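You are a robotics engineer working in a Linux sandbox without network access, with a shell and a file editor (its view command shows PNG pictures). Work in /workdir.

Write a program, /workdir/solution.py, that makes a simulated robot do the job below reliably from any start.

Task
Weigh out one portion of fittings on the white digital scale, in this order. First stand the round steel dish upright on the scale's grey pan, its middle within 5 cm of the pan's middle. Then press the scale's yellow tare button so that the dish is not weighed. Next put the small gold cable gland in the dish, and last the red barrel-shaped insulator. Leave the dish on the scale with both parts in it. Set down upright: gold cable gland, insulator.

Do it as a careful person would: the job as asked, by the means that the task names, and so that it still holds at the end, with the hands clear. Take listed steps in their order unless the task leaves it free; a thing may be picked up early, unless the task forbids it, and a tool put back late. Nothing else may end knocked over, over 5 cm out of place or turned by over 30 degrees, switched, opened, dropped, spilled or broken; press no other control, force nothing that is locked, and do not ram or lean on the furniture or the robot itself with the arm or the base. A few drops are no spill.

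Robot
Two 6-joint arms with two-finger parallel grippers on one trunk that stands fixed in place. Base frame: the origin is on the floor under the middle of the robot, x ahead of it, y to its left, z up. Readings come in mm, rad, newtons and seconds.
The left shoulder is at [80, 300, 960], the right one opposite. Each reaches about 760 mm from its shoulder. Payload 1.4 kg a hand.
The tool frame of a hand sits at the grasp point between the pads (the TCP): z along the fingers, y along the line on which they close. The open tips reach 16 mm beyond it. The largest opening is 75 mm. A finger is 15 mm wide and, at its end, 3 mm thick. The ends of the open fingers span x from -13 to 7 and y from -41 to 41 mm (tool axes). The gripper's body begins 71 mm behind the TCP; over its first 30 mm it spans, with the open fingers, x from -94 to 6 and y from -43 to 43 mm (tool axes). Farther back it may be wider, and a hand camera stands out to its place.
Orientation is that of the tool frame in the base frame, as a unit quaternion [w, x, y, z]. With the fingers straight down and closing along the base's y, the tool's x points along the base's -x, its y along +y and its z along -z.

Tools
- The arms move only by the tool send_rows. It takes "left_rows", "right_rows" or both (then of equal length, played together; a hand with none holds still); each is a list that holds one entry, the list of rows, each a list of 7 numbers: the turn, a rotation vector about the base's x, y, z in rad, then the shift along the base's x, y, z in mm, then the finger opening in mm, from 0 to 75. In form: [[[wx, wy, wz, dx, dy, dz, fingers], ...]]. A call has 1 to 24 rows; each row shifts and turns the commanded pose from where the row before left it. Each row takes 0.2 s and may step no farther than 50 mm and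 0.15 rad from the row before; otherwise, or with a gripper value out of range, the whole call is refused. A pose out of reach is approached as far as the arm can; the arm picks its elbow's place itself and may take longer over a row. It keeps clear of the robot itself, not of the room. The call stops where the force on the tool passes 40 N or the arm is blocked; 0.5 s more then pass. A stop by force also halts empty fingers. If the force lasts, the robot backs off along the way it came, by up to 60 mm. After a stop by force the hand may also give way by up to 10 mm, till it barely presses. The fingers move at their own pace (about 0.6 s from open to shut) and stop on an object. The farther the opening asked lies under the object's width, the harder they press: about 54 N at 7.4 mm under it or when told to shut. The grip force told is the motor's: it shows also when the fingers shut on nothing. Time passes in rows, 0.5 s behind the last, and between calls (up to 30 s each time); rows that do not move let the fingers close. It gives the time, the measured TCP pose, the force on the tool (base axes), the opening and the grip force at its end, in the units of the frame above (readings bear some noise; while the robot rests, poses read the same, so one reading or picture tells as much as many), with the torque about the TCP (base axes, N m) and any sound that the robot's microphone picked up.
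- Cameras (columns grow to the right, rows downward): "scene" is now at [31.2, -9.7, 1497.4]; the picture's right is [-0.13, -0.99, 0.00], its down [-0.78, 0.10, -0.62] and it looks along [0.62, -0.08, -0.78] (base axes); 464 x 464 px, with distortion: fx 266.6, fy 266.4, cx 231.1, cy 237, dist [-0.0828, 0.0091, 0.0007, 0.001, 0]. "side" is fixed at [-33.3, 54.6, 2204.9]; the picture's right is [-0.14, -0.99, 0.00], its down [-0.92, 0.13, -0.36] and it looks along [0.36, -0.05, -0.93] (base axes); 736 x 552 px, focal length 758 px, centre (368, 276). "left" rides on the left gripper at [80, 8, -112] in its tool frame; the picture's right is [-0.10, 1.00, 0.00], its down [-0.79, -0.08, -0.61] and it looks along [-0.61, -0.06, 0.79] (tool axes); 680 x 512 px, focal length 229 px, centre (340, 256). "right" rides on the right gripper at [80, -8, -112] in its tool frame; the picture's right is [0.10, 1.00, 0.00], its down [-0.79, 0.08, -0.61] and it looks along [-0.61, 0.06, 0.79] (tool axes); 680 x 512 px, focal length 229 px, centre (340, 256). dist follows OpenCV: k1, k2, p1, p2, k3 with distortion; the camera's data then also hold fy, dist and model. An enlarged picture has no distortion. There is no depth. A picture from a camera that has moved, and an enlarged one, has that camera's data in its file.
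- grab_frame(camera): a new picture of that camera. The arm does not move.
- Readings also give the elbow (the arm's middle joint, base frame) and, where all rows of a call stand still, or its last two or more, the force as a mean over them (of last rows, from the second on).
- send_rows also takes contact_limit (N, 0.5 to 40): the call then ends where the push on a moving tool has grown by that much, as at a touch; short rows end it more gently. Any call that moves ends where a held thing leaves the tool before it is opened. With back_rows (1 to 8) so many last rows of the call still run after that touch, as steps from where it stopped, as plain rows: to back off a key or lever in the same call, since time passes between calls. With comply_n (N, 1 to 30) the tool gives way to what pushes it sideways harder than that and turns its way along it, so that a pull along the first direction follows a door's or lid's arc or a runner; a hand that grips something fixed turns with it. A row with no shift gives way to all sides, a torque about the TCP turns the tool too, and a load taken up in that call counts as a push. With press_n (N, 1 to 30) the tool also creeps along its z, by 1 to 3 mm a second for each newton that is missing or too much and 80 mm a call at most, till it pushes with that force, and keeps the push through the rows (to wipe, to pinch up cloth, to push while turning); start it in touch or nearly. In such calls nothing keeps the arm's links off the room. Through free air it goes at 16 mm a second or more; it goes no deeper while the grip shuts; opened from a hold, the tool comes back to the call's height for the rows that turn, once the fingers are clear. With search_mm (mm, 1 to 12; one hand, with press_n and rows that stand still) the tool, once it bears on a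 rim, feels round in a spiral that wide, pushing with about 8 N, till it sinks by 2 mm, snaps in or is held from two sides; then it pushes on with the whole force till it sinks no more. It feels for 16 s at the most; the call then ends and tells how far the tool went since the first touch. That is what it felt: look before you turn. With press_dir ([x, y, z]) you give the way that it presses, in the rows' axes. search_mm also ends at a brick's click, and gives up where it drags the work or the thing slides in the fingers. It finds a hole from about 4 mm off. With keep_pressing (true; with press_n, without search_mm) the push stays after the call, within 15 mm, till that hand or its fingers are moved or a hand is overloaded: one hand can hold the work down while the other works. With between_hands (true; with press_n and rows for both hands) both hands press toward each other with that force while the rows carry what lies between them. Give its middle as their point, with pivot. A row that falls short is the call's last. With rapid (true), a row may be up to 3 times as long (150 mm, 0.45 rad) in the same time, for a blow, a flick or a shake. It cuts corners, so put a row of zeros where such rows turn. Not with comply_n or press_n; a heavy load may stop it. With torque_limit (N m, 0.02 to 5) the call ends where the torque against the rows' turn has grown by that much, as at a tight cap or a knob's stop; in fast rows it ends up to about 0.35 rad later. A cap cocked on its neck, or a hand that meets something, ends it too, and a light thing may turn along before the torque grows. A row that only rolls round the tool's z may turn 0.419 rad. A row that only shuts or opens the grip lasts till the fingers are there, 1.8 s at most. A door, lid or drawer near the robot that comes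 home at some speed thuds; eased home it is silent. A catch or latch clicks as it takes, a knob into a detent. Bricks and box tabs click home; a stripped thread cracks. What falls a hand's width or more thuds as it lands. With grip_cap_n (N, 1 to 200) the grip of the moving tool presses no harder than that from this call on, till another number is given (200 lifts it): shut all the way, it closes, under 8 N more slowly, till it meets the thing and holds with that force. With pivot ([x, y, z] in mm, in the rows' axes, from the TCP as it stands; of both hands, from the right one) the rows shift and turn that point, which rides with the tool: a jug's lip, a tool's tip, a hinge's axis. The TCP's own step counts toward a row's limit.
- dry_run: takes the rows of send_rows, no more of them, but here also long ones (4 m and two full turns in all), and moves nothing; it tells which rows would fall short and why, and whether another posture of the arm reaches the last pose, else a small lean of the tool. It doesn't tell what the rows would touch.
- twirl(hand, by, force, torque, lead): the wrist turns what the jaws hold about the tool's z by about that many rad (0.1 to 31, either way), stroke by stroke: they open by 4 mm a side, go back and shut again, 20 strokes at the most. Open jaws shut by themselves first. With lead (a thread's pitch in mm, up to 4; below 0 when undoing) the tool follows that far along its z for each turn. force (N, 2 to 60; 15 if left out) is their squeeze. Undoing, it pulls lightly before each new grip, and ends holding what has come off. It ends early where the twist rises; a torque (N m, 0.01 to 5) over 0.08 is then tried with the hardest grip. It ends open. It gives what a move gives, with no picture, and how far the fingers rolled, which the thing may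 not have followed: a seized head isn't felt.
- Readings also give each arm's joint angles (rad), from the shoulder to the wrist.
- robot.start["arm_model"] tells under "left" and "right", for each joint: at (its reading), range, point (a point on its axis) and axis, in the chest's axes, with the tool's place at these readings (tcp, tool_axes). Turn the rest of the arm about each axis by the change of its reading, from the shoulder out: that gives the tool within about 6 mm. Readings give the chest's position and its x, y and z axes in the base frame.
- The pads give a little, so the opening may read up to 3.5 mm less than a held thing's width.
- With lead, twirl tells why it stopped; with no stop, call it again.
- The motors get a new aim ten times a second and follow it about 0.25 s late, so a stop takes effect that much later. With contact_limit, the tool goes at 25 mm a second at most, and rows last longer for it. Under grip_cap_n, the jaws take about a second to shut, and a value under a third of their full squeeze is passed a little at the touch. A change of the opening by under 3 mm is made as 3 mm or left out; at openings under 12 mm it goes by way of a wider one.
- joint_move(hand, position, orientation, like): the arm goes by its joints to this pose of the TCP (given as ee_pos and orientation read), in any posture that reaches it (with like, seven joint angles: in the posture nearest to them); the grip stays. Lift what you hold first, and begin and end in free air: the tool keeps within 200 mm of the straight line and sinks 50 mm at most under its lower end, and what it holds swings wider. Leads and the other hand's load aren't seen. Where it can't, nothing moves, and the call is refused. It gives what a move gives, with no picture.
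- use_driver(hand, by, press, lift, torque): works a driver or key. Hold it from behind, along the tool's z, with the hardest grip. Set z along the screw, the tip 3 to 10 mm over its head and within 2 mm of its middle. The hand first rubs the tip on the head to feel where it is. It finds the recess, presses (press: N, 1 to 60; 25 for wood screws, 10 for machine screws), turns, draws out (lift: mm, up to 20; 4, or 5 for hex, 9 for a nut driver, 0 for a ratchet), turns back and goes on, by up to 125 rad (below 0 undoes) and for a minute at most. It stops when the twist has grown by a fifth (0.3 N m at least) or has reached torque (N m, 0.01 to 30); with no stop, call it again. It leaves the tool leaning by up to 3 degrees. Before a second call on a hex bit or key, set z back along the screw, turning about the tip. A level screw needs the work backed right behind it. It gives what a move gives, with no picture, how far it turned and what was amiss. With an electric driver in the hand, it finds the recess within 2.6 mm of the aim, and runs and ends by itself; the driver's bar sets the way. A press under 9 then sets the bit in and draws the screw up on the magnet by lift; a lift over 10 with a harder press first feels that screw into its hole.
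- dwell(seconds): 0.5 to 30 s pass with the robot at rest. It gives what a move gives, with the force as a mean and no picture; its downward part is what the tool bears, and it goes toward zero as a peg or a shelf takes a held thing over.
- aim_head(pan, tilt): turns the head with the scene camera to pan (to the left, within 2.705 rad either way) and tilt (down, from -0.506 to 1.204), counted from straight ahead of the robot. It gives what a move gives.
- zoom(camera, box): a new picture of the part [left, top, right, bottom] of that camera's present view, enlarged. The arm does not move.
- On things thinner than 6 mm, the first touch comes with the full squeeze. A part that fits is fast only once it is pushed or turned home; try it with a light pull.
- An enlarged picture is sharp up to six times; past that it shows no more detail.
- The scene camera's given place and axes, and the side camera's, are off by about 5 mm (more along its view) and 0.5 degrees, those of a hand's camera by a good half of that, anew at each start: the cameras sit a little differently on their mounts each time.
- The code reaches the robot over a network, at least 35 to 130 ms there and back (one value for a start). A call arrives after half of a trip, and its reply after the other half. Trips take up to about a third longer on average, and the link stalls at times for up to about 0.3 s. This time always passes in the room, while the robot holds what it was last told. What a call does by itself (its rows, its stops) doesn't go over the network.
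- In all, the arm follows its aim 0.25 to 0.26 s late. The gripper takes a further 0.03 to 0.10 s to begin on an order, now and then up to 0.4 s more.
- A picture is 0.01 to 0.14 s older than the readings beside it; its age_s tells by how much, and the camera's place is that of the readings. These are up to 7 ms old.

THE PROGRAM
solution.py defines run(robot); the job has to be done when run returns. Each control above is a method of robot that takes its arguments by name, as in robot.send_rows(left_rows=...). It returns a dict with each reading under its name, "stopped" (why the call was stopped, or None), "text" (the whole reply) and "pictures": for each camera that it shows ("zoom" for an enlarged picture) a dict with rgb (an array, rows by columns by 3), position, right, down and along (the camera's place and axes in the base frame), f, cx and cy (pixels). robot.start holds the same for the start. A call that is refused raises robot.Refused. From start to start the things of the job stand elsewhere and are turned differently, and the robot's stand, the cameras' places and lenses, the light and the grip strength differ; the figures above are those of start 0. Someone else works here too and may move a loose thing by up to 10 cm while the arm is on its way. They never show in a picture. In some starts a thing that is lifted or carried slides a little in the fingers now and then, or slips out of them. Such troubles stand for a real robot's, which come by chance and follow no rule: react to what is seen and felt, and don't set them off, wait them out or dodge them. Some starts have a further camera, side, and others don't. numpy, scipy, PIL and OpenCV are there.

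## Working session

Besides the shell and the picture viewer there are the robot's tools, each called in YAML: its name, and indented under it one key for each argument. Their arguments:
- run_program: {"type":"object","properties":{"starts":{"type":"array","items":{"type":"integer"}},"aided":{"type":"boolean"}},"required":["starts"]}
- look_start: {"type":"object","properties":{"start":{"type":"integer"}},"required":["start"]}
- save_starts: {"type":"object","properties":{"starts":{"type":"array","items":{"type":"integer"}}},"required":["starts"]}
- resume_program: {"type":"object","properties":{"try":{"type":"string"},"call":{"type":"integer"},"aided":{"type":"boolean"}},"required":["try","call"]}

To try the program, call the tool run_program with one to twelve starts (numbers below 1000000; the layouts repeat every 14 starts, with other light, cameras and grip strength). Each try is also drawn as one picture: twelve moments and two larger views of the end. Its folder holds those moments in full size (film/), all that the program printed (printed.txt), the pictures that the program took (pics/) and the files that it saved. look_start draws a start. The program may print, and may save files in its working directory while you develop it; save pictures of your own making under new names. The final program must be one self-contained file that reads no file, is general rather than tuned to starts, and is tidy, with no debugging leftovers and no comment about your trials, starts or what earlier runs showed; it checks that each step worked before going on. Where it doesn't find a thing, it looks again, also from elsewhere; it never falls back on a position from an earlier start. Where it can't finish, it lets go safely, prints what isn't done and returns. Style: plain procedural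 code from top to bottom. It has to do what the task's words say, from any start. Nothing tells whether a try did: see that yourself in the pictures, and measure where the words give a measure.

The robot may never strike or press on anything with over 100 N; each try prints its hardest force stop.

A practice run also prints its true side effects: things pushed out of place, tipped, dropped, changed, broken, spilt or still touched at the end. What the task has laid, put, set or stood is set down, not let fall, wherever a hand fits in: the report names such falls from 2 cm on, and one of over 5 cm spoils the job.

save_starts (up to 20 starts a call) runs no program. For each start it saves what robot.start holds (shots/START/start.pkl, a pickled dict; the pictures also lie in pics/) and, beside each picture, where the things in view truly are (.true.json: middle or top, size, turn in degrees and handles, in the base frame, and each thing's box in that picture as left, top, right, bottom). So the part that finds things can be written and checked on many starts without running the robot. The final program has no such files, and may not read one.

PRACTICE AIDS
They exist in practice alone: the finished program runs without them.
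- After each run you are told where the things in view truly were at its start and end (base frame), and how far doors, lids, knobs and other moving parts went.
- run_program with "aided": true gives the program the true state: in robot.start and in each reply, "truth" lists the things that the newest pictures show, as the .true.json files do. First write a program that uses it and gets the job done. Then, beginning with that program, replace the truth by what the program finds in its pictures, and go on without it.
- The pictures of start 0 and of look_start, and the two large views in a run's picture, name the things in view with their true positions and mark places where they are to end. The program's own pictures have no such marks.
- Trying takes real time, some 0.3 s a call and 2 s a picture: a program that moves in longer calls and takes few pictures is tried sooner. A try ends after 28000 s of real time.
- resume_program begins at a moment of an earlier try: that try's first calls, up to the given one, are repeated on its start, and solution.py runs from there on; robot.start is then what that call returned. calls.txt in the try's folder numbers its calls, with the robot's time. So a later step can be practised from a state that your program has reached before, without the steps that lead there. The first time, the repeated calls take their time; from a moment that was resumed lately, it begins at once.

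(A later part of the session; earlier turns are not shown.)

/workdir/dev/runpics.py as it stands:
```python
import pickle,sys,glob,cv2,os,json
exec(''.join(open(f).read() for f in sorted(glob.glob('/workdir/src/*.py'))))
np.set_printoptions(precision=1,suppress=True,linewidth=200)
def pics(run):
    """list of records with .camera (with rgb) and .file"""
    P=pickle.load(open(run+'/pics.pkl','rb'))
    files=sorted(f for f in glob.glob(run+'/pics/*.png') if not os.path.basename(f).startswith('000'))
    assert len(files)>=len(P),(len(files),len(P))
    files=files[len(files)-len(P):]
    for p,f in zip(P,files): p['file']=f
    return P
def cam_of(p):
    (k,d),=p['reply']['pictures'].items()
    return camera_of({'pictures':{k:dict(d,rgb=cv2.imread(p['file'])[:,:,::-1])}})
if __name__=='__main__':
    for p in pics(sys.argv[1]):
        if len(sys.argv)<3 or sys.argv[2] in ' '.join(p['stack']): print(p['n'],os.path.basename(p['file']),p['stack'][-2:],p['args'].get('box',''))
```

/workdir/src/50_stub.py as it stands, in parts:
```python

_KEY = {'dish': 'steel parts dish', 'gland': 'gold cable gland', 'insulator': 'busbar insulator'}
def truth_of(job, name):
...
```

```bash
cd /workdir; for s in 0 2 3 4 5 6 7 12; do echo "== $s $(tail -1 runs/007_start$s/log.txt)"; grep -E "@@|^ *! |< plan_(dish|part)" runs/007_start$s/log.txt | sed -E 's/^ +//; s/steel parts //; s/gold cable //; s/busbar //' | cut -c1-170; done
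```

```text
== 0 real 286 s
< plan_dish {cost: 0.48, hand: right, offset: [-63.6  26.3  37.3], rotation: R(hd 49 tilt 48), up_wall: [-0.3  0.1  0.9], foot: [ 606.4 -150.8  957. ], swing: -0.39}
@@ dish [510.  119.1 884. ] tilt 4 yaw 111.0 moved [4. 4. 3.] from tcp [ 67.  -22.3 -12.9]
@@ dish [509.  119.1 916. ] tilt 4 yaw 111.0 moved [-1.  0. 32.] from tcp [ 67.3 -22.2  20.8]
@@ dish [ 601.3  -82.8 1035. ] tilt 4 yaw 93.0 moved [  92. -202.  118.] from tcp [ 159.3 -224.9  104.1]
@@ dish [ 612.4 -141.8 1037. ] tilt 4 yaw 89.0 moved [ 11. -59.   2.] from tcp [ 66.9 -97.8 -10.4]
@@ dish [ 611.4 -143.8 1000. ] tilt 4 yaw 89.0 moved [ -1.  -2. -37.] from tcp [ 50.8 -43.9 -48.6]
@@ dish [ 609.4 -144.8  993. ] tilt 4 yaw 89.0 moved [-2. -1. -7.] from tcp [ 50.4 -44.1 -19.2]
@@ dish [ 609.4 -144.8  988. ] tilt 3 yaw 89.0 moved [ 0.  0. -5.] from tcp [ 52.  -42.9 -16.7]
@@ dish [ 606.4 -145.8  980. ] tilt 3 yaw 88.0 moved [-3. -1. -8.] from tcp [ 49.2 -43.3 -19.7]
@@ dish [ 606.4 -146.8  978. ] tilt 0 yaw 88.0 moved [ 0. -1. -2.] from tcp [ 53.3 -45.5 -12.9]
< plan_part {cost: 4.43, hand: right, opening: 52.00, foot: [ 630.9 -126.2  971. ], rotation: R(hd -37 tilt 48), put_rotation: R(hd 17 tilt 48)}
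@@ gland [ 354.5 -230.1  922. ] tilt 0 yaw -179.0 moved [ 0.  0. 44.] from tcp [ 0.4  0.4 38.1]
@@ gland [ 549.4 -155.9 1049. ] tilt 1 yaw -141.0 moved [195.  74. 127.] from tcp [194.5  73.8 119.8]
@@ gland [ 628.4 -120.8 1052. ] tilt 0 yaw -126.0 moved [79. 35.  3.] from tcp [79.2 37.7 -4. ]
@@ gland [ 632.3 -119.8 1004. ] tilt 2 yaw -125.0 moved [  4.   1. -48.] from tcp [  5.    5.3 -56.7]
@@ gland [ 632.4 -122.8  994. ] tilt 2 yaw -125.0 moved [  0.  -3. -10.] from tcp [  0.4   1.5 -20.2]
@@ gland [ 631.4 -122.8  991. ] tilt 1 yaw -125.0 moved [ 0.  0. -3.] from tcp [  0.3   3.8 -12.8]
@@ gland [ 630.4 -122.8  989. ] tilt 1 yaw -125.0 moved [-1.  0. -2.] from tcp [  0.    3.6 -11.5]
< plan_part {cost: 3.07, hand: right, opening: 66.00, foot: [ 586.5 -163.5  971. ], rotation: R(hd 56 tilt 46), put_rotation: R(hd 15 tilt 46)}
@@ insulator [374.1  81.9 917. ] tilt 1 yaw 150.0 moved [ 0.  0. 37.] from tcp [-0.1 -0.5 32.9]
@@ insulator [ 507.2  -29.9 1055. ] tilt 1 yaw 128.0 moved [ 133. -112.  138.] from tcp [ 133.7 -111.8  132.5]
@@ insulator [ 586.4 -158.8 1056. ] tilt 1 yaw 109.0 moved [  79. -129.    1.] from tcp [  78.4 -125.5   -2.2]
@@ insulator [ 587.4 -158.8 1011. ] tilt 1 yaw 109.0 moved [  1.   0. -45.] from tcp [  0.8   2.6 -48.1]
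@@ insulator [ 585.4 -161.8 1002. ] tilt 1 yaw 109.0 moved [-2. -3. -9.] from tcp [ -2.2  -0.9 -12.6]
@@ insulator [ 585.4 -161.8  997. ] tilt 1 yaw 109.0 moved [ 0.  0. -5.] from tcp [-1.1  2.6 -8.8]
@@ insulator [ 583.4 -161.8  991. ] tilt 1 yaw 109.0 moved [-2.  0. -6.] from tcp [-2.9  2.5 -9.7]
== 2 real 312 s
< plan_dish {cost: 2.51, hand: left, offset: [ -0.  -68.8  37.3], rotation: R(hd 17 tilt 51), up_wall: [-0.  -0.3  0.9], foot: [656.  166.4 957. ], swing: -0.79}
@@ dish [526.8 453.9 882. ] tilt 2 yaw -48.0 moved [10.  0.  1.] from tcp [  8.6  68.7 -15.6]
@@ dish [526.8 452.9 917. ] tilt 2 yaw -48.0 moved [ 0. -1. 35.] from tcp [10.3 66.5 18.3]
@@ dish [ 624.4  305.6 1039. ] tilt 2 yaw -73.0 moved [  98. -147.  122.] from tcp [107.2 -79.8 104.3]
@@ dish [ 662.   164.5 1040. ] tilt 2 yaw -92.0 moved [  38. -141.    1.] from tcp [ 74.6 -82.4 -15.7]
@@ dish [663.  163.5 998. ] tilt 2 yaw -92.0 moved [  1.  -1. -42.] from tcp [ 54.6  42.6 -60.2]
@@ dish [661.9 161.5 979. ] tilt 2 yaw -93.0 moved [ -1.  -2. -19.] from tcp [ 52.3  41.9 -37.9]
@@ dish [660.9 160.5 984. ] tilt 2 yaw -93.0 moved [-1.  0.  5.] from tcp [ 53.6  43.4 -14.7]
@@ dish [662.9 159.5 985. ] tilt 2 yaw -93.0 moved [ 2. -1.  1.] from tcp [ 56.   42.3 -17.9]
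@@ dish [660.9 160.5 979. ] tilt 2 yaw -93.0 moved [-2.  1. -6.] from tcp [ 52.7  43.2 -25.5]
@@ dish [661.9 160.5 978. ] tilt 0 yaw -93.0 moved [ 0.  0. -1.] from tcp [ 54.3  42.  -18.2]
< plan_part {cost: 7.42, hand: left, opening: 52.00, foot: [677.9 188.2 971. ], rotation: R(hd -33 tilt 52), put_rotation: R(hd -10 tilt 52)}
@@ gland [402.7  80.2 918. ] tilt 0 yaw -153.0 moved [-1.  1. 40.] from tcp [-1.4  2.8 33.8]
@@ gland [ 526.8  108.9 1049. ] tilt 1 yaw -142.0 moved [124.  29. 131.] from tcp [123.2  30.2 124. ]
@@ gland [ 664.   185.5 1054. ] tilt 1 yaw -131.0 moved [137.  77.   5.] from tcp [136.6  76.3  -1.2]
@@ gland [ 676.   184.4 1021. ] tilt 1 yaw -130.0 moved [ 12.  -1. -33.] from tcp [ 11.8  -4.6 -39.6]
@@ gland [679.  184.4 991. ] tilt 1 yaw -130.0 moved [  3.   0. -30.] from tcp [  2.3  -3.4 -36.5]
@@ gland [678.  184.4 999. ] tilt 1 yaw -131.0 moved [1. 0. 6.] from tcp [ 0.1 -3.2 -2.5]
@@ gland [676.  184.4 992. ] tilt 1 yaw -130.0 moved [-2.  0. -7.] from tcp [ -2.3  -3.2 -14.9]
@@ gland [680.  184.4 989. ] tilt 1 yaw -130.0 moved [ 4.  0. -3.] from tcp [  3.   -3.3 -11. ]
< plan_part {cost: 4.05, hand: left, opening: 66.00, foot: [637.5 151.6 971. ], rotation: R(hd -10 tilt 48), put_rotation: R(hd -4 tilt 48)}
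@@ insulator [470.1 229.  920. ] tilt 0 yaw 146.0 moved [-1.  0. 40.] from tcp [-0.5  0.4 36. ]
@@ insulator [ 631.9  154.6 1054. ] tilt 1 yaw 152.0 moved [162. -74. 134.] from tcp [160.9 -74.9 129.3]
@@ insulator [ 631.9  152.6 1054. ] tilt 1 yaw 151.0 moved [ 0. -2.  0.] from tcp [-0.3 -3.  -4.6]
@@ insulator [ 638.9  150.5 1006. ] tilt 1 yaw 152.0 moved [  7.  -2. -48.] from tcp [  6.8  -3.5 -52.5]
@@ insulator [637.9 150.5 999. ] tilt 0 yaw 152.0 moved [-1.  0. -7.] from tcp [ -1.2  -1.1 -13.2]
@@ insulator [636.9 150.5 994. ] tilt 0 yaw 152.0 moved [-1.  0. -5.] from tcp [ -0.6  -1.4 -10.4]
@@ insulator [637.9 150.5 991. ] tilt 0 yaw 152.0 moved [ 1.  0. -3.] from tcp [ 0.6 -1.7 -8.5]
== 3 real 363 s
< plan_dish {cost: 8.83, hand: left, offset: [-34.4 -59.6  37.3], rotation: R(hd -17 tilt 59), up_wall: [-0.2 -0.3  0.9], foot: [652.  -51.5 957. ], swing: -0.65}
@@ dish [592.3 221.9 882. ] tilt 1 yaw -135.0 moved [ 4. -1.  1.] from tcp [ 38.4  58.7 -14.4]
@@ dish [590.3 220.9 916. ] tilt 2 yaw -136.0 moved [-2. -1. 34.] from tcp [36.3 57.  19.7]
@@ dish [ 646.5   47.7 1042. ] tilt 1 yaw -161.0 moved [  57. -173.  126.] from tcp [  93.4 -116.7  108.9]
@@ dish [ 654.   -49.4 1045. ] tilt 1 yaw -173.0 moved [  8. -97.   3.] from tcp [ 67.5 -60.7 -13.4]
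@@ dish [658.  -54.4 987. ] tilt 0 yaw -171.0 moved [  4.  -5. -58.] from tcp [ 71.3  19.2 -74.3]
@@ dish [656.  -53.4 983. ] tilt 1 yaw -171.0 moved [-2.  1. -4.] from tcp [ 65.3  24.4 -24.9]
@@ dish [656.  -54.4 979. ] tilt 1 yaw -171.0 moved [ 0. -1. -4.] from tcp [ 67.3  22.7 -25. ]
@@ dish [659.  -56.4 979. ] tilt 2 yaw -171.0 moved [ 3. -2.  0.] from tcp [ 70.9  21.3 -20.1]
@@ dish [659.  -56.4 978. ] tilt 0 yaw -171.0 moved [ 0.  0. -1.] from tcp [ 68.7  22.8 -18. ]
< plan_part {cost: 14.19, hand: right, opening: 52.00, foot: [653.4 -24.9 971. ], rotation: R(hd 27 tilt 54), put_rotation: R(hd 25 tilt 56)}
@@ gland [451.8 -98.5 917. ] tilt 1 yaw -133.0 moved [-1. -1. 39.] from tcp [-1.3 -1.7 32.3]
@@ gland [ 625.1  -35.2 1051. ] tilt 2 yaw -135.0 moved [173.  64. 134.] from tcp [173.   62.5 126.4]
@@ gland [ 643.1  -27.3 1022. ] tilt 3 yaw -135.0 moved [ 17.   8. -29.] from tcp [ 17.7   9.2 -37.6]
@@ gland [652.1 -24.4 993. ] tilt 1 yaw -135.0 moved [  9.   3. -29.] from tcp [ 10.    4.3 -38.4]
@@ gland [657.1 -22.4 994. ] tilt 1 yaw -135.0 moved [5. 2. 1.] from tcp [ 5.2  3.3 -8.6]
@@ gland [657.1 -22.4 989. ] tilt 1 yaw -137.0 moved [ 0.  0. -5.] from tcp [  2.5   2.4 -15.7]
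@@ gland [652.1 -25.4 989. ] tilt 0 yaw -137.0 moved [-5. -3.  0.] from tcp [-4.4 -1.8 -9.6]
@@ gland [651.1 -25.4 989. ] tilt 0 yaw -138.0 moved [-2.  0.  0.] from tcp [-1.1 -0.2 -7.5]
< plan_part {cost: 6.45, hand: right, opening: 66.00, foot: [646.  -78.9 971. ], rotation: R(hd 39 tilt 52), put_rotation: R(hd 21 tilt 52)}
@@ insulator [452.3   9.5 921. ] tilt 1 yaw 160.0 moved [ 1.  0. 41.] from tcp [ 2.5 -1.  36.4]
@@ insulator [ 593.   -59.1 1054. ] tilt 1 yaw 146.0 moved [141. -68. 133.] from tcp [142.5 -68.9 128.1]
@@ insulator [ 625.9  -83.2 1055. ] tilt 1 yaw 143.0 moved [ 33. -24.   1.] from tcp [ 33.5 -21.8  -3.3]
@@ insulator [ 642.9  -76.3 1025. ] tilt 1 yaw 143.0 moved [ 17.   7. -30.] from tcp [ 17.4   9.1 -34.5]
@@ insulator [648.9 -75.4 991. ] tilt 1 yaw 143.0 moved [  6.   1. -34.] from tcp [  6.6   3.8 -37.9]
@@ insulator [ 646.9  -77.3 1002. ] tilt 1 yaw 143.0 moved [-2. -2. 11.] from tcp [-0.7  0.1  6.2]
@@ insulator [647.9 -78.3 991. ] tilt 0 yaw 143.0 moved [  1.  -1. -11.] from tcp [  1.9   1.4 -15.7]
@@ insulator [ 646.9  -78.3 1000. ] tilt 0 yaw 143.0 moved [-1.  0.  9.] from tcp [0.3 1.3 3.5]
@@ insulator [647.9 -78.3 998. ] tilt 0 yaw 143.0 moved [ 1.  0. -2.] from tcp [ 2.3  1.4 -6.8]
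@@ insulator [647.9 -79.3 992. ] tilt 1 yaw 142.0 moved [ 0. -1. -6.] from tcp [  1.4   0.2 -10.2]
@@ insulator [646.9 -79.3 991. ] tilt 1 yaw 142.0 moved [-2. -1. -2.] from tcp [-0.1 -0.8 -6.9]
@@ insulator [ 647.9  -78.3 1001. ] tilt 0 yaw 142.0 moved [ 1.  1. 10.] from tcp [2.8 0.4 4.5]
@@ insulator [646.9 -79.3 991. ] tilt 0 yaw 142.0 moved [ 0.  0. -9.] from tcp [  1.4  -0.4 -13.7]
== 4 real 298 s
< plan_dish {cost: 0.90, hand: right, offset: [-68.2   9.   37.3], rotation: R(hd 67 tilt 54), up_wall: [-0.3  0.   0.9], foot: [ 645.5 -194.8  957. ], swing: -0.79}
@@ dish [582.2 155.2 916. ] tilt 1 yaw 158.0 moved [ 0.  1. 34.] from tcp [69.2 -7.4 19.4]
@@ dish [ 643.4  -77.8 1032. ] tilt 1 yaw 129.0 moved [  61. -233.  116.] from tcp [ 129.2 -241.3   97.6]
@@ dish [ 650.5 -183.8 1032. ] tilt 1 yaw 114.0 moved [   7. -106.    0.] from tcp [  62.5 -143.5  -16. ]
@@ dish [ 650.5 -183.8  999. ] tilt 1 yaw 114.0 moved [  0.   0. -33.] from tcp [ 44.6 -47.5 -47.8]
@@ dish [ 647.5 -189.8  987. ] tilt 2 yaw 113.0 moved [ -3.  -6. -12.] from tcp [ 42.  -53.2 -27.2]
@@ dish [ 648.5 -188.8  985. ] tilt 1 yaw 113.0 moved [ 2.  1. -2.] from tcp [ 45.5 -47.9 -16.8]
@@ dish [ 645.5 -189.8  979. ] tilt 1 yaw 113.0 moved [-3. -1. -6.] from tcp [ 41.3 -49.2 -21. ]
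< plan_part {cost: 5.93, hand: right, opening: 52.00, foot: [ 661.5 -162.1  971. ], rotation: R(hd 69 tilt 50), put_rotation: R(hd 13 tilt 50)}
@@ gland [ 358.5 -196.   919. ] tilt 2 yaw -174.0 moved [ 0.  0. 41.] from tcp [ 1.7 -1.6 34.2]
@@ gland [ 535.4 -169.9 1048. ] tilt 1 yaw 153.0 moved [177.  26. 129.] from tcp [177.2  25.2 121.7]
@@ gland [ 646.4 -164.8 1053. ] tilt 0 yaw 132.0 moved [111.   5.   5.] from tcp [110.1   4.4  -2.8]
@@ gland [ 659.4 -161.8 1021. ] tilt 0 yaw 132.0 moved [ 13.   3. -32.] from tcp [ 10.6   2.8 -39. ]
@@ gland [ 661.4 -161.8  993. ] tilt 1 yaw 131.0 moved [  2.   0. -28.] from tcp [  0.5  -0.  -35.7]
@@ gland [ 660.4 -161.8  995. ] tilt 1 yaw 131.0 moved [-1.  0.  2.] from tcp [-2.6  0.  -5.4]
@@ gland [ 661.4 -161.8  989. ] tilt 1 yaw 131.0 moved [ 1.  0. -6.] from tcp [ -1.    0.5 -14.3]
@@ gland [ 658.4 -161.8  994. ] tilt 1 yaw 131.0 moved [-1.  0.  5.] from tcp [-2.7  0.6 -2.7]
@@ gland [ 658.4 -161.8  997. ] tilt 1 yaw 131.0 moved [0. 0. 3.] from tcp [-1.8 -0.5 -4.5]
@@ gland [ 658.4 -160.8  991. ] tilt 1 yaw 131.0 moved [-2.  0. -6.] from tcp [ -3.8   1.5 -13.2]
@@ gland [ 659.4 -160.8  993. ] tilt 1 yaw 132.0 moved [1. 0. 2.] from tcp [-1.   0.3 -4.4]
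@@ gland [ 660.4 -160.8  989. ] tilt 1 yaw 132.0 moved [ 1.  0. -4.] from tcp [ -0.8   1.9 -10.9]
@@ gland [ 662.4 -160.8  989. ] tilt 0 yaw 132.0 moved [2. 0. 0.] from tcp [-0.2  1.4 -6.2]
< plan_part {cost: 3.25, hand: right, opening: 66.00, foot: [ 625.5 -206.5  971. ], rotation: R(hd 19 tilt 46), put_rotation: R(hd 9 tilt 46)}
@@ insulator [ 443.4 -163.9  921. ] tilt 0 yaw 105.0 moved [-1.  0. 41.] from tcp [-1.4 -0.3 36.7]
@@ insulator [ 604.5 -190.8 1055. ] tilt 1 yaw 97.0 moved [161. -27. 134.] from tcp [159.9 -27.4 129.5]
@@ insulator [ 624.5 -199.8 1056. ] tilt 1 yaw 95.0 moved [20. -9.  1.] from tcp [18.6 -4.2 -2.3]
@@ insulator [ 625.5 -199.8 1011. ] tilt 1 yaw 95.0 moved [  1.   0. -46.] from tcp [ -0.2   4.9 -48.6]
@@ insulator [ 622.5 -202.8  999. ] tilt 1 yaw 95.0 moved [ -3.  -3. -12.] from tcp [ -4.8   1.6 -16. ]
@@ insulator [ 624.5 -202.8  997. ] tilt 0 yaw 95.0 moved [ 2.  0. -2.] from tcp [ 0.1  4.2 -6.7]
@@ insulator [ 625.5 -202.8  991. ] tilt 0 yaw 95.0 moved [ 1.  0. -6.] from tcp [ -0.5   4.7 -10.1]
== 5 real 293 s
< plan_dish {cost: 0.41, hand: right, offset: [-59.6  34.4  37.3], rotation: R(hd 43 tilt 51), up_wall: [-0.3  0.2  0.9], foot: [ 662.3 -253.4  957. ], swing: -0.52}
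@@ dish [549.8  20.2 882. ] tilt 1 yaw -169.0 moved [2. 1. 1.] from tcp [ 61.1 -33.3 -14.9]
@@ dish [548.8  20.3 918. ] tilt 1 yaw -168.0 moved [-1.  0. 36.] from tcp [ 60.9 -33.2  21.4]
@@ dish [ 652.6 -196.3 1045. ] tilt 1 yaw 167.0 moved [ 105. -216.  127.] from tcp [ 164.8 -250.   110.6]
@@ dish [ 664.4 -246.4 1047. ] tilt 1 yaw 162.0 moved [ 12. -50.   2.] from tcp [  54.4 -102.6  -12. ]
@@ dish [ 665.4 -247.4  997. ] tilt 1 yaw 162.0 moved [  1.  -1. -50.] from tcp [ 39.1 -55.8 -63.6]
@@ dish [ 665.3 -250.4  988. ] tilt 0 yaw 162.0 moved [ 0. -3. -9.] from tcp [ 37.1 -57.9 -24.6]
@@ dish [ 664.3 -250.4  984. ] tilt 0 yaw 162.0 moved [-1.  0. -4.] from tcp [ 35.6 -56.  -19.4]
@@ dish [ 664.3 -250.4  978. ] tilt 0 yaw 162.0 moved [ 0.  0. -6.] from tcp [ 37.1 -56.6 -21.5]
< plan_part {cost: 6.52, hand: right, opening: 52.00, foot: [ 680.3 -222.7  971. ], rotation: R(hd -21 tilt 52), put_rotation: R(hd 7 tilt 52)}
@@ gland [ 436.7 -374.2  919. ] tilt 1 yaw 131.0 moved [ 0.  0. 41.] from tcp [ 0.5  1.4 34.9]
@@ gland [ 557.  -316.8 1049. ] tilt 1 yaw 145.0 moved [120.  58. 130.] from tcp [120.9  58.4 122.8]
@@ gland [ 658.5 -229.3 1053. ] tilt 1 yaw 159.0 moved [101.  88.   4.] from tcp [101.3  87.4  -3.5]
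@@ gland [ 677.5 -227.4 1018. ] tilt 1 yaw 159.0 moved [ 19.   2. -35.] from tcp [ 20.    1.4 -42.5]
@@ gland [ 683.5 -222.5 1001. ] tilt 1 yaw 159.0 moved [  6.   5. -17.] from tcp [  7.4   4.1 -24. ]
@@ gland [ 682.5 -221.5  989. ] tilt 0 yaw 160.0 moved [ -1.   1. -11.] from tcp [  0.6   0.5 -18.8]
@@ gland [ 680.5 -221.5  989. ] tilt 1 yaw 160.0 moved [-2.  0.  0.] from tcp [-0.9 -0.7 -6.8]
< plan_part {cost: 3.51, hand: right, opening: 66.00, foot: [ 639.9 -259.3  971. ], rotation: R(hd 16 tilt 48), put_rotation: R(hd 4 tilt 48)}
@@ insulator [ 430.7 -191.1  920. ] tilt 0 yaw 99.0 moved [ 0.  0. 40.] from tcp [-0.6 -0.4 35.7]
@@ insulator [ 590.5 -231.  1053. ] tilt 1 yaw 89.0 moved [160. -39. 133.] from tcp [159.1 -39.9 128.1]
@@ insulator [ 640.3 -253.2 1054. ] tilt 1 yaw 87.0 moved [ 50. -22.   1.] from tcp [ 48.7 -19.9  -3.8]
@@ insulator [ 641.3 -254.2 1010. ] tilt 0 yaw 86.0 moved [  1.  -1. -44.] from tcp [  1.4   2.5 -49.3]
@@ insulator [ 640.3 -255.2  996. ] tilt 1 yaw 86.0 moved [ -1.  -1. -14.] from tcp [ -1.7   1.6 -19.6]
@@ insulator [ 639.3 -257.2  999. ] tilt 0 yaw 86.0 moved [-1. -2.  3.] from tcp [-0.8  1.2 -3.9]
@@ insulator [ 640.3 -257.2  996. ] tilt 0 yaw 86.0 moved [ 1.  0. -4.] from tcp [  0.9   3.1 -10.3]
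@@ insulator [ 639.3 -257.2  993. ] tilt 0 yaw 86.0 moved [-1.  0. -3.] from tcp [-0.9  2.6 -9. ]
@@ insulator [ 640.3 -257.2  991. ] tilt 0 yaw 86.0 moved [ 1.  0. -2.] from tcp [ 0.2  2.1 -8.7]
== 6 real 315 s
< plan_dish {cost: 1.23, hand: right, offset: [-54.6  41.9  37.3], rotation: R(hd 39 tilt 56), up_wall: [-0.3  0.2  0.9], foot: [ 626.1 -209.   957. ], swing: -0.39}
@@ dish [649.   71.8 919. ] tilt 3 yaw -178.0 moved [ 6.  3. 37.] from tcp [ 61.1 -37.3  23.8]
@@ dish [ 636.5 -158.1 1031. ] tilt 3 yaw 164.0 moved [ -11. -230.  112.] from tcp [  46.5 -268.2   94.8]
@@ dish [ 633.2 -201.1 1033. ] tilt 3 yaw 160.0 moved [ -3. -43.   2.] from tcp [ 39.2 -94.7 -11.9]
@@ dish [ 631.2 -202.  1000. ] tilt 3 yaw 160.0 moved [ -2.  -1. -33.] from tcp [ 36.8 -55.3 -46.5]
@@ dish [ 628.2 -203.   986. ] tilt 3 yaw 160.0 moved [ -3.  -1. -14.] from tcp [ 34.8 -55.9 -27.8]
@@ dish [ 629.2 -204.   988. ] tilt 4 yaw 160.0 moved [1. 0. 2.] from tcp [ 38.5 -54.9 -12.6]
@@ dish [ 630.2 -205.   991. ] tilt 4 yaw 160.0 moved [ 1. -1.  3.] from tcp [ 38.9 -55.7 -11.4]
@@ dish [ 629.2 -205.   988. ] tilt 4 yaw 160.0 moved [-1.  0. -3.] from tcp [ 36.5 -55.1 -16.6]
@@ dish [ 628.2 -205.   985. ] tilt 4 yaw 160.0 moved [-1.  0. -3.] from tcp [ 36.4 -55.1 -16.8]
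@@ dish [ 627.2 -205.   981. ] tilt 4 yaw 160.0 moved [-1.  0. -4.] from tcp [ 36.3 -54.4 -17.4]
@@ dish [ 629.2 -204.   978. ] tilt 0 yaw 160.0 moved [ 2.  1. -3.] from tcp [ 40.9 -55.6 -14.8]
< plan_part {cost: 4.59, hand: right, opening: 52.00, foot: [ 659.3 -215.   971. ], rotation: R(hd -4 tilt 50), put_rotation: R(hd 8 tilt 50)}
@@ gland [ 354.7 -126.2  917. ] tilt 0 yaw -34.0 moved [ 0.  0. 39.] from tcp [ 0.5 -1.2 32.7]
@@ gland [ 475.6 -138.  1045. ] tilt 1 yaw -29.0 moved [121. -11. 128.] from tcp [120.6 -11.8 120.3]
@@ gland [ 647.1 -214.2 1055. ] tilt 1 yaw -22.0 moved [172. -75.  10.] from tcp [169.4 -74.3   3.8]
@@ gland [ 657.1 -212.2 1021. ] tilt 1 yaw -22.0 moved [ 10.   2. -34.] from tcp [ 10.1   3.3 -37.6]
@@ gland [ 660.1 -213.2 1000. ] tilt 0 yaw -21.0 moved [  3.  -1. -21.] from tcp [  2.4   0.8 -25.3]
@@ gland [ 660.1 -213.2  992. ] tilt 1 yaw -21.0 moved [ 0.  0. -8.] from tcp [ -0.4   1.9 -12.4]
@@ gland [ 659.1 -213.2  990. ] tilt 1 yaw -21.0 moved [-1.  0. -2.] from tcp [-1.1  1.9 -6.3]
@@ gland [ 660.1 -214.2  994. ] tilt 1 yaw -22.0 moved [ 2. -1.  3.] from tcp [ 1.3  0.9 -1.8]
@@ gland [ 659.1 -213.2  989. ] tilt 1 yaw -21.0 moved [-1.  1. -5.] from tcp [ -1.1   1.7 -10.3]
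@@ gland [ 661.1 -213.2  989. ] tilt 1 yaw -21.0 moved [2. 0. 0.] from tcp [ 1.4  2.  -3.1]
< plan_part {cost: 3.12, hand: right, opening: 66.00, foot: [ 604.8 -195.1  971. ], rotation: R(hd 39 tilt 46), put_rotation: R(hd 11 tilt 46)}
@@ insulator [373.2 -46.3 919. ] tilt 0 yaw 98.0 moved [-1. -1. 39.] from tcp [ 0.1 -3.6 35.2]
@@ insulator [ 491.9  -93.1 1052. ] tilt 5 yaw 85.0 moved [119. -46. 133.] from tcp [119.8 -48.5 128. ]
@@ insulator [ 604.3 -193.9 1054. ] tilt 5 yaw 71.0 moved [ 113. -100.    2.] from tcp [111.9 -99.6  -2.6]
@@ insulator [ 607.3 -192.9 1009. ] tilt 4 yaw 71.0 moved [  3.   1. -45.] from tcp [  4.1   2.8 -47.8]
@@ insulator [ 604.2 -194.9 1000. ] tilt 4 yaw 71.0 moved [-3. -2. -9.] from tcp [ -2.7   0.  -12.6]
@@ insulator [ 605.3 -193.9  998. ] tilt 4 yaw 71.0 moved [ 1.  1. -2.] from tcp [ 2.1  1.6 -6.1]
@@ insulator [ 606.3 -193.9  992. ] tilt 5 yaw 71.0 moved [ 1.  0. -6.] from tcp [  1.6   1.  -10. ]
@@ insulator [ 607.3 -193.9  991. ] tilt 0 yaw 71.0 moved [ 0.  0. -2.] from tcp [ 1.   0.5 -4.5]
== 7 real 305 s
< plan_dish {cost: 8.94, hand: right, offset: [-68.8   0.   37.3], rotation: R(hd 76 tilt 56), up_wall: [-0.3  0.   0.9], foot: [658.9 -60.3 957. ], swing: -0.65}
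@@ dish [516.  248.6 882. ] tilt 1 yaw 175.0 moved [2. 2. 1.] from tcp [ 70.6   1.9 -16.5]
@@ dish [516.  249.6 925. ] tilt 1 yaw 175.0 moved [ 0.  1. 43.] from tcp [70.5  3.4 27. ]
@@ dish [ 638.4   16.4 1029. ] tilt 1 yaw 147.0 moved [ 121. -234.  104.] from tcp [ 192.8 -231.6   86.1]
@@ dish [ 660.8  -50.5 1031. ] tilt 1 yaw 139.0 moved [ 22. -67.   2.] from tcp [ 82.9 -95.4 -14.1]
@@ dish [661.8 -51.5 997. ] tilt 1 yaw 139.0 moved [  1.  -1. -34.] from tcp [ 55.6 -37.2 -49.7]
@@ dish [659.8 -55.5 984. ] tilt 1 yaw 138.0 moved [ -2.  -4. -13.] from tcp [ 53.5 -39.9 -28.1]
@@ dish [659.8 -55.5 986. ] tilt 1 yaw 138.0 moved [0. 0. 2.] from tcp [ 55.2 -36.4 -14.6]
@@ dish [659.8 -56.5 984. ] tilt 1 yaw 138.0 moved [ 0.  0. -2.] from tcp [ 55.8 -38.1 -16.3]
@@ dish [659.8 -56.5 978. ] tilt 1 yaw 138.0 moved [ 0.  0. -6.] from tcp [ 55.  -38.1 -21. ]
< plan_part {cost: 14.31, hand: right, opening: 52.00, foot: [653.3 -25.  971. ], rotation: R(hd 26 tilt 54), put_rotation: R(hd 25 tilt 56)}
@@ gland [375.9 -70.2 917. ] tilt 1 yaw 25.0 moved [-1. -2. 39.] from tcp [-1.5 -1.7 31.5]
@@ gland [ 526.7  -34.3 1049. ] tilt 3 yaw 24.0 moved [151.  35. 132.] from tcp [149.6  35.6 123.9]
@@ gland [ 629.7  -31.7 1053. ] tilt 4 yaw 23.0 moved [103.   2.   4.] from tcp [99.7  3.8 -3.8]
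@@ gland [ 645.6  -24.6 1018. ] tilt 3 yaw 23.0 moved [ 16.   7. -35.] from tcp [ 13.1   7.9 -43.7]
@@ gland [651.6 -23.6 996. ] tilt 3 yaw 24.0 moved [  6.   1. -22.] from tcp [  3.2   1.9 -30.9]
@@ gland [653.6 -23.5 989. ] tilt 2 yaw 24.0 moved [ 2.  0. -7.] from tcp [ -0.6   0.9 -16. ]
@@ gland [650.6 -24.6 989. ] tilt 2 yaw 24.0 moved [-3. -1.  0.] from tcp [-5.9 -0.9 -9.1]
@@ gland [652.7 -25.6 988. ] tilt 0 yaw 24.0 moved [ 1.  0. -1.] from tcp [-0.7 -1.  -9.5]
< plan_part {cost: 6.47, hand: right, opening: 66.00, foot: [645.8 -79.  971. ], rotation: R(hd 57 tilt 52), put_rotation: R(hd 21 tilt 52)}
@@ insulator [392.7 127.9 880. ] tilt 0 yaw 54.0 moved [ 1. -3.  0.] from tcp [ 1.1 -3.6 -5.6]
@@ insulator [392.7 127.9 916. ] tilt 1 yaw 54.0 moved [ 0.  0. 36.] from tcp [ 1.4 -4.2 31.8]
@@ insulator [434.1  62.1 878. ] tilt 90 yaw -46.0 moved [ 41. -66. -38.] from tcp [ 41.3 -68.8 -43.5]
!  set_down Trouble('the right hand was stopped: stopped in row 5 (right hand): the held thing left the tool; the commanded pose is now the measured one')
!  put_part Trouble('the right hand was stopped: stopped in row 5 (right hand): the held thing left the tool; the commanded pose is now the measured one')
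!  survey SystemError('insulator is tipped')
!  put_part SystemError('insulator is tipped')
== 12 real 253 s
< plan_dish {cost: 9.53, hand: left, offset: [-41.9 -54.6  37.3], rotation: R(hd -25 tilt 59), up_wall: [-0.2 -0.3  0.9], foot: [655.9 -61.1 957. ], swing: -0.52}
@@ dish [683.5 193.9 883. ] tilt 3 yaw -107.0 moved [ 5. -2.  2.] from tcp [ 47.7  52.1 -15.2]
@@ dish [683.5 193.9 915. ] tilt 3 yaw -107.0 moved [ 0.  0. 32.] from tcp [47.7 50.6 18.1]
@@ dish [ 663.7  -18.2 1044. ] tilt 2 yaw -132.0 moved [ -21. -212.  129.] from tcp [  26.6 -160.6  111.1]
@@ dish [ 651.9  -53.3 1044. ] tilt 2 yaw -136.0 moved [-12. -35.   0.] from tcp [ 52.9  -5.1 -17.2]
@@ dish [ 660.9  -59.2 1013. ] tilt 2 yaw -136.0 moved [  9.  -6. -31.] from tcp [ 74.7  19.8 -48.7]
@@ dish [662.9 -63.2 980. ] tilt 3 yaw -137.0 moved [  2.  -4. -33.] from tcp [ 68.7  22.  -50.8]
@@ dish [658.9 -61.2 980. ] tilt 3 yaw -137.0 moved [-3.  2.  0.] from tcp [ 63.8  27.5 -18.3]
@@ dish [655.9 -60.3 988. ] tilt 3 yaw -137.0 moved [-3.  1.  8.] from tcp [ 64.5  26.8 -12.1]
@@ dish [657.9 -61.2 980. ] tilt 3 yaw -137.0 moved [ 2. -1. -8.] from tcp [ 67.7  24.5 -28. ]
@@ dish [658.9 -62.2 992. ] tilt 2 yaw -137.0 moved [ 1. -1. 11.] from tcp [68.2 24.8 -8.9]
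@@ dish [658.9 -62.2 987. ] tilt 2 yaw -137.0 moved [ 0.  0. -5.] from tcp [ 66.2  25.7 -24.1]
@@ dish [659.9 -63.2 980. ] tilt 2 yaw -137.0 moved [ 1. -1. -7.] from tcp [ 67.2  24.6 -26.1]
@@ dish [660.9 -62.2 978. ] tilt 0 yaw -137.0 moved [ 0.  1. -1.] from tcp [ 67.   25.8 -18.2]
< plan_part {cost: 14.27, hand: right, opening: 52.00, foot: [655.4 -30.7 971. ], rotation: R(hd 40 tilt 54), put_rotation: R(hd 24 tilt 56)}
@@ gland [ 421.5 -168.6  920. ] tilt 1 yaw 71.0 moved [ 0.  0. 42.] from tcp [-0.8  0.5 36. ]
@@ gland [ 599.9  -63.6 1051. ] tilt 6 yaw 57.0 moved [179. 104. 131.] from tcp [177.5 105.3 123.6]
@@ gland [ 632.8  -42.4 1047. ] tilt 6 yaw 56.0 moved [33. 21. -4.] from tcp [ 33.7  21.6 -12.3]
@@ gland [ 648.8  -34.3 1012. ] tilt 5 yaw 56.0 moved [ 16.   8. -35.] from tcp [ 26.7  12.6 -49.1]
@@ gland [662.7 -28.2 997. ] tilt 5 yaw 56.0 moved [ 14.   6. -15.] from tcp [ 24.6  10.7 -29.8]
@@ gland [662.7 -28.2 992. ] tilt 4 yaw 56.0 moved [ 0.  0. -5.] from tcp [ 14.    5.5 -20.8]
!  set_down Trouble('the right hand is held up')
!  put_part Trouble('the right hand is held up')
@@ gland [ 460.4 -321.4 1070. ] tilt 0 yaw 29.0 moved [-204. -292.   78.] from tcp [-188.9 -287.7   62.2]
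@@ gland [ 268.9 -419.4 1080. ] tilt 1 yaw 5.0 moved [-192.  -97.   10.] from tcp [-194.   -92.9    4.3]
< plan_part {cost: 5.78, hand: right, opening: 52.00, foot: [679.3 -46.8 971. ], rotation: R(hd 5 tilt 62), put_rotation: R(hd 22 tilt 62)}
@@ gland [ 314.1 -448.2   14. ] tilt 90 yaw 57.0 moved [   45.   -29. -1066.] from tcp [   43.4   -22.7 -1073.6]
!  look_closely Trouble('the gland is no longer where it was')
!  take Trouble('the gland is no longer where it was')
!  put_part Trouble('the gland is no longer where it was')
!  survey SystemError('gland is tipped')
!  put_part SystemError('gland is tipped')
```

```bash
cd /workdir && awk '/> put_part insulator/{f=1} f' runs/007_start7/log.txt | grep -v -E "learn_from|pic \{" | cut -c1-190 | head -32; echo; awk '/> put_part gland/{f=1} f' runs/007_start12/log.txt | grep -v -E "learn_from|pic \{" | cut -c1-190 | head -48
```

```text
> put_part insulator
  > survey
  > plan_part insulator
  < plan_part {cost: 6.47, hand: right, opening: 66.00, foot: [645.8 -79.  971. ], rotation: R(hd 57 tilt 52), put_rotation: R(hd 21 tilt 52)}
  > take insulator
    > calibrate right
    #134 t176.8 r 24 true [ 453.9 -200.5 1057.8] lag [  61.6 -333.7  111.9] [ -2.    3.2 -41. ] F [-5.9, -1.6, -4.1] gap 66.3 0.1   
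    #135 t182.1 r 24 true [ 394.6  129.8 1020.4] lag [ 2.9 -1.1 75.4] [ 0.3  0.  -0.6] F [1.7, 2.0, 2.8] gap 66.3 0.1   
    #136 t183.3 r 3 true [394.3 128.5 955.1] lag [ 2.6 -2.4 10.2] [ 0.6 -0.2 -0.6] F [0.2, 0.4, 1.9] gap 66.3 0.0   
    > look_closely right insulator
      < views 7 model [-2.  -0.9  0.7] [-2.7 -5.3 -3.6] last [-2.6 -0.5  0.9] [-2.1 -6.8 -3.5]
    #139 t185.8 r 4 true [392.2 131.9 912.8] lag [ 3.  -1.2  6.8] [ 0.3  0.1 -0.6] F [0.1, -1.2, 2.2] gap 66.3 0.1   
    > look_closely right insulator
      < views 7 model [-1.9 -0.9  0.8] [-2.7 -5.4 -3.5] last [-2.6 -0.5  0.9] [-2.1 -6.8 -3.5]
    #142 t188.0 r 3 true [391.7 131.5 885.5] lag [ 2.8 -0.6  7.4] [ 0.2  0.  -0.4] F [0.7, 0.5, 2.4] gap 66.3 0.0   
    < views 7 model [-1.9 -0.9  0.8] [-2.7 -5.4 -3.6] last [-2.6 -0.5  0.9] [-2.1 -6.8 -3.5]
    @@ busbar insulator [392.7 127.9 880. ] tilt 0 yaw 54.0 moved [ 1. -3.  0.] from tcp [ 1.1 -3.6 -5.6]
    #145 t190.7 r 4 true [391.3 132.1 884.2] lag [2.4 0.  6.1] [ 0.7 -0.2 -0.4] F [0.1, 0.3, 1.2] gap 35.9 50.2   
    @@ busbar insulator [392.7 127.9 916. ] tilt 1 yaw 54.0 moved [ 0.  0. 36.] from tcp [ 1.4 -4.2 31.8]
    #146 t192.8 r 8 true [392.8 130.9 921.6] lag [ -1.4  -3.4 -16.9] [-2.   1.4  0. ] F [-0.5, -0.4, -2.8] gap 35.9 49.8   
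    < views 7 model [-1.9 -0.9  0.8] [-2.8 -5.4 -3.4] last [-2.6 -0.5  0.9] [-2.1 -6.8 -3.5]
  > set_down insulator
    @@ busbar insulator [434.1  62.1 878. ] tilt 90 yaw -46.0 moved [ 41. -66. -38.] from tcp [ 41.3 -68.8 -43.5]
    #149 t195.8 r 24 true [395.7 133.3 985. ] lag [-241.   220.4  -76.4] [-1.   0.7 36.8] F [-0.5, -0.5, -0.2] gap 0.0 35.4 stopped in row 5 (right hand): the held thing left the tool; the c
  !  set_down Trouble('the right hand was stopped: stopped in row 5 (right hand): the held thing left the tool; the commanded pose is now the measured one')
!  put_part Trouble('the right hand was stopped: stopped in row 5 (right hand): the held thing left the tool; the commanded pose is now the measured one')
> recover
  > park left
  < views 7 model [-1.9 -0.9  0.7] [-2.7 -5.2 -3.5] last [-2.6 -0.5  0.9] [-2.1 -6.8 -3.5]
  > park right
    #152 t202.3 r 24 true [ 462.9 -174.9 1059.1] lag [169.2 240.2  -9.9] [-0.6 -4.3 46.4] F [5.2, 1.7, 2.2] gap 0.0 35.2   
    #153 t207.7 r 24 true [ 295.8 -413.5 1073.3] lag [ 1.6 -0.4  3.3] [-0.4 -0.5 -0. ] F [1.6, -1.2, 2.5] gap 0.0 35.4   

> put_part gland
  > survey
  > plan_part gland
  < plan_part {cost: 14.27, hand: right, opening: 52.00, foot: [655.4 -30.7 971. ], rotation: R(hd 40 tilt 54), put_rotation: R(hd 24 tilt 56)}
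  > take gland
    > calibrate right
    #98 t133.7 r 24 true [ 423.5 -170.8  952.6] lag [ 1.1 -1.2  7.4] [ 0.1 -0.3 -0.6] F [-1.3, -0.2, 2.9] gap 52.2 0.1   
    > look_closely right gland
      < views 6 model [-0.7 -6.1  1.2] [ 0.2 -0.2 14.9] last [-0.7 -6.2  0.9] [-0.3 -1.1 15.3]
    #101 t136.2 r 4 true [ 423.5 -168.6  912.7] lag [ 1.9 -0.1  4.9] [-0.2 -0.1 -0.7] F [-0.4, -0.4, 2.2] gap 52.2 0.0   
    > look_closely right gland
      < views 7 model [-0.7 -6.1  1.1] [ 0.3 -0.4 14.8] last [-0.7 -6.1  0.8] [-0.2 -1.1 15. ]
    #104 t138.4 r 3 true [ 423.  -169.2  884.3] lag [2.4 0.2 4.3] [-0.2  0.  -0.8] F [2.7, 1.4, 0.2] gap 52.2 0.1   
    < views 7 model [-0.7 -6.1  1.1] [ 0.4 -0.4 14.6] last [-0.7 -6.1  0.8] [-0.2 -1.1 15. ]
    #107 t141.1 r 4 true [ 422.3 -169.   884. ] lag [1.8 0.4 4. ] [ 0.1 -0.2 -0.6] F [-1.3, -0.6, 1.7] gap 26.4 55.1   
    @@ gold cable gland [ 421.5 -168.6  920. ] tilt 1 yaw 71.0 moved [ 0.  0. 42.] from tcp [-0.8  0.5 36. ]
    #108 t143.1 r 7 true [ 422.5 -168.7  927.4] lag [-3.2 -0.3 -6.7] [-0.3  1.5  0. ] F [-0.8, -0.4, -1.8] gap 26.4 55.3   
    < views 8 model [-0.7 -6.1  1.1] [ 0.2 -0.6 14.7] last [-0.7 -6.2  1. ] [-0.2 -1.2 14.5]
  > set_down gland
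    @@ gold cable gland [ 599.9  -63.6 1051. ] tilt 6 yaw 57.0 moved [179. 104. 131.] from tcp [177.5 105.3 123.6]
    #111 t149.7 r 24 true [ 599.1  -64.  1059.3] lag [-25.3 -18.7  -0.3] [0.  0.9 1.7] F [-12.5, -5.6, -5.9] gap 26.4 55.0   
    @@ gold cable gland [ 632.8  -42.4 1047. ] tilt 6 yaw 56.0 moved [33. 21. -4.] from tcp [ 33.7  21.6 -12.3]
    #112 t151.3 r 5 true [ 622.   -46.9 1061. ] lag [-1.7 -1.9  1.5] [0.  0.4 0. ] F [-6.7, -2.9, -2.5] gap 26.4 54.5   
    < views 8 model [-0.1 -5.4  1. ] [-4.   3.4 16.3] last [-0.7 -6.2  1. ] [-0.2 -1.2 14.5]
    @@ gold cable gland [ 648.8  -34.3 1012. ] tilt 5 yaw 56.0 moved [ 16.   8. -35.] from tcp [ 26.7  12.6 -49.1]
    #115 t153.9 r 5 true [ 638.2  -38.9 1026.8] lag [-2.3 -1.5  1.1] [-0.1  0.7  0.1] F [2.5, 0.4, 2.5] gap 26.4 55.2   
    @@ gold cable gland [662.7 -28.2 997. ] tilt 5 yaw 56.0 moved [ 14.   6. -15.] from tcp [ 24.6  10.7 -29.8]
    #116 t155.1 r 3 true [ 648.7  -33.7 1012.7] lag [-8.1 -4.   7.6] [ 0.3 -0.   0.2] F [-3.7, -1.0, -0.8] gap 26.4 54.8   ['right hand out of reach, approached as far as the arm can: row 3 
    #117 t155.8 r 1 true [ 648.7  -33.7 1012.8] lag [-13.9  -6.5  14.2] [ 0.7 -0.7  0.3] F [-1.7, -1.0, -0.6] gap 26.4 54.7   ['right hand out of reach, approached as far as the arm can: row
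    @@ gold cable gland [662.7 -28.2 992. ] tilt 4 yaw 56.0 moved [ 0.  0. -5.] from tcp [ 14.    5.5 -20.8]
    #118 t156.7 r 1 true [ 649.2  -33.4 1007.1] lag [-19.3  -8.9  15.2] [ 0.9 -1.   0.4] F [-7.7, -3.5, -1.8] gap 26.4 55.1   ['right hand out of reach, approached as far as the arm can: row
    #119 t157.4 r 1 true [ 649.2  -33.7 1007.8] lag [-24.7 -11.4  16.9] [ 1.2 -1.2  0.5] F [-3.9, -0.8, -0.8] gap 26.4 54.7   ['right hand out of reach, approached as far as the arm can: row
  !  set_down Trouble('the right hand is held up')
!  put_part Trouble('the right hand is held up')
> recover
  > park left
  < views 8 model [-0.1 -5.4  1. ] [-4.1  3.5 16.1] last [-0.7 -6.2  1. ] [-0.2 -1.2 14.5]
  > park right
    @@ gold cable gland [ 460.4 -321.4 1070. ] tilt 0 yaw 29.0 moved [-204. -292.   78.] from tcp [-188.9 -287.7   62.2]
    #122 t163.9 r 24 true [ 463.  -326.5 1075.7] lag [168.5  80.4   4.4] [-1.3 -6.8 23.1] F [1.4, 0.1, -1.1] gap 26.4 54.7   
    @@ gold cable gland [ 268.9 -419.4 1080. ] tilt 1 yaw 5.0 moved [-192.  -97.   10.] from tcp [-194.   -92.9    4.3]
    #123 t168.0 r 18 true [ 270.7 -425.5 1087.6] lag [-21.9 -10.6  17.1] [-0.6 -1.9  0. ] F [2.1, 0.1, 1.3] gap 26.4 54.3   
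> put_part gland
  > survey
  > plan_part gland
  < plan_part {cost: 5.78, hand: right, opening: 52.00, foot: [679.3 -46.8 971. ], rotation: R(hd 5 tilt 62), put_rotation: R(hd 22 tilt 62)}
  > take gland
    > calibrate right
```

```bash
cd /workdir && export OMP_NUM_THREADS=1 OPENBLAS_NUM_THREADS=1; python3 dev/runpics.py runs/007_start7 | tail -6; python3 dev/runpics.py runs/007_start12 gland | head -12; python3 - <<'EOF'
exec(open('/workdir/dev/runpics.py').read().split("if __name__")[0])
out=[]
P=pics('runs/007_start7'); 
for p in P[-4:]:
    im=cv2.imread(p['file']); 
    out.append(cv2.resize(im,(450,450)) if 'zoom' in p['file'] else cv2.resize(im[0:400,140:540],(450,450),interpolation=cv2.INTER_CUBIC))
print(P[-1]['truth']['busbar insulator'])
P=[p for p in pics('runs/007_start12') if 'right' in p['file'] and 'put_part:gland' in p['stack']]
for p in P[2:5]+[q for q in pics('runs/007_start12') if 'recover' in q['stack']][:1]:
    im=cv2.imread(p['file']); out.append(cv2.resize(im[160:310,270:420],(450,450),interpolation=cv2.INTER_CUBIC))
cv2.imwrite('dev/m1.png',np.vstack([np.hstack(out[:4]),np.hstack(out[4:8])]))
EOF
```

```text
141 166_right.png ['take:insulator', 'look_closely:right:insulator'] 
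144 169_right.png ['put_part:insulator', 'take:insulator'] 
148 174_right.png ['put_part:insulator', 'take:insulator'] 
151 177_right.png ['recover'] 
154 181_zoom.png ['put_part:insulator', 'survey'] [154, 165, 308, 318]
155 182_zoom.png ['put_part:insulator', 'survey'] [172, 228, 249, 305]
96 115_zoom.png ['put_part:gland', 'survey'] [152, 161, 310, 319]
97 116_zoom.png ['put_part:gland', 'survey'] [250, 228, 328, 305]
100 120_right.png ['take:gland', 'look_closely:right:gland'] 
103 123_right.png ['take:gland', 'look_closely:right:gland'] 
106 126_right.png ['put_part:gland', 'take:gland'] 
110 131_right.png ['put_part:gland', 'take:gland'] 
114 136_right.png ['put_part:gland', 'set_down:gland'] 
124 148_zoom.png ['put_part:gland', 'survey'] [152, 161, 310, 319]
125 149_zoom.png ['put_part:gland', 'survey'] [387, 238, 464, 315]
128 152_right.png ['take:gland', 'look_closely:right:gland'] 
132 156_zoom.png ['put_part:gland', 'survey'] [152, 161, 310, 319]
133 157_zoom.png ['put_part:gland', 'survey'] [274, 328, 351, 405]
{'name': 'busbar insulator', 'centre': [436.0, 62.0, 878.0], 'size': [42.0, 36.0, 40.0], 'yaw': -46.0, 'tilt': 90, 'foot_top_z': [851.0, 905.0]}
```

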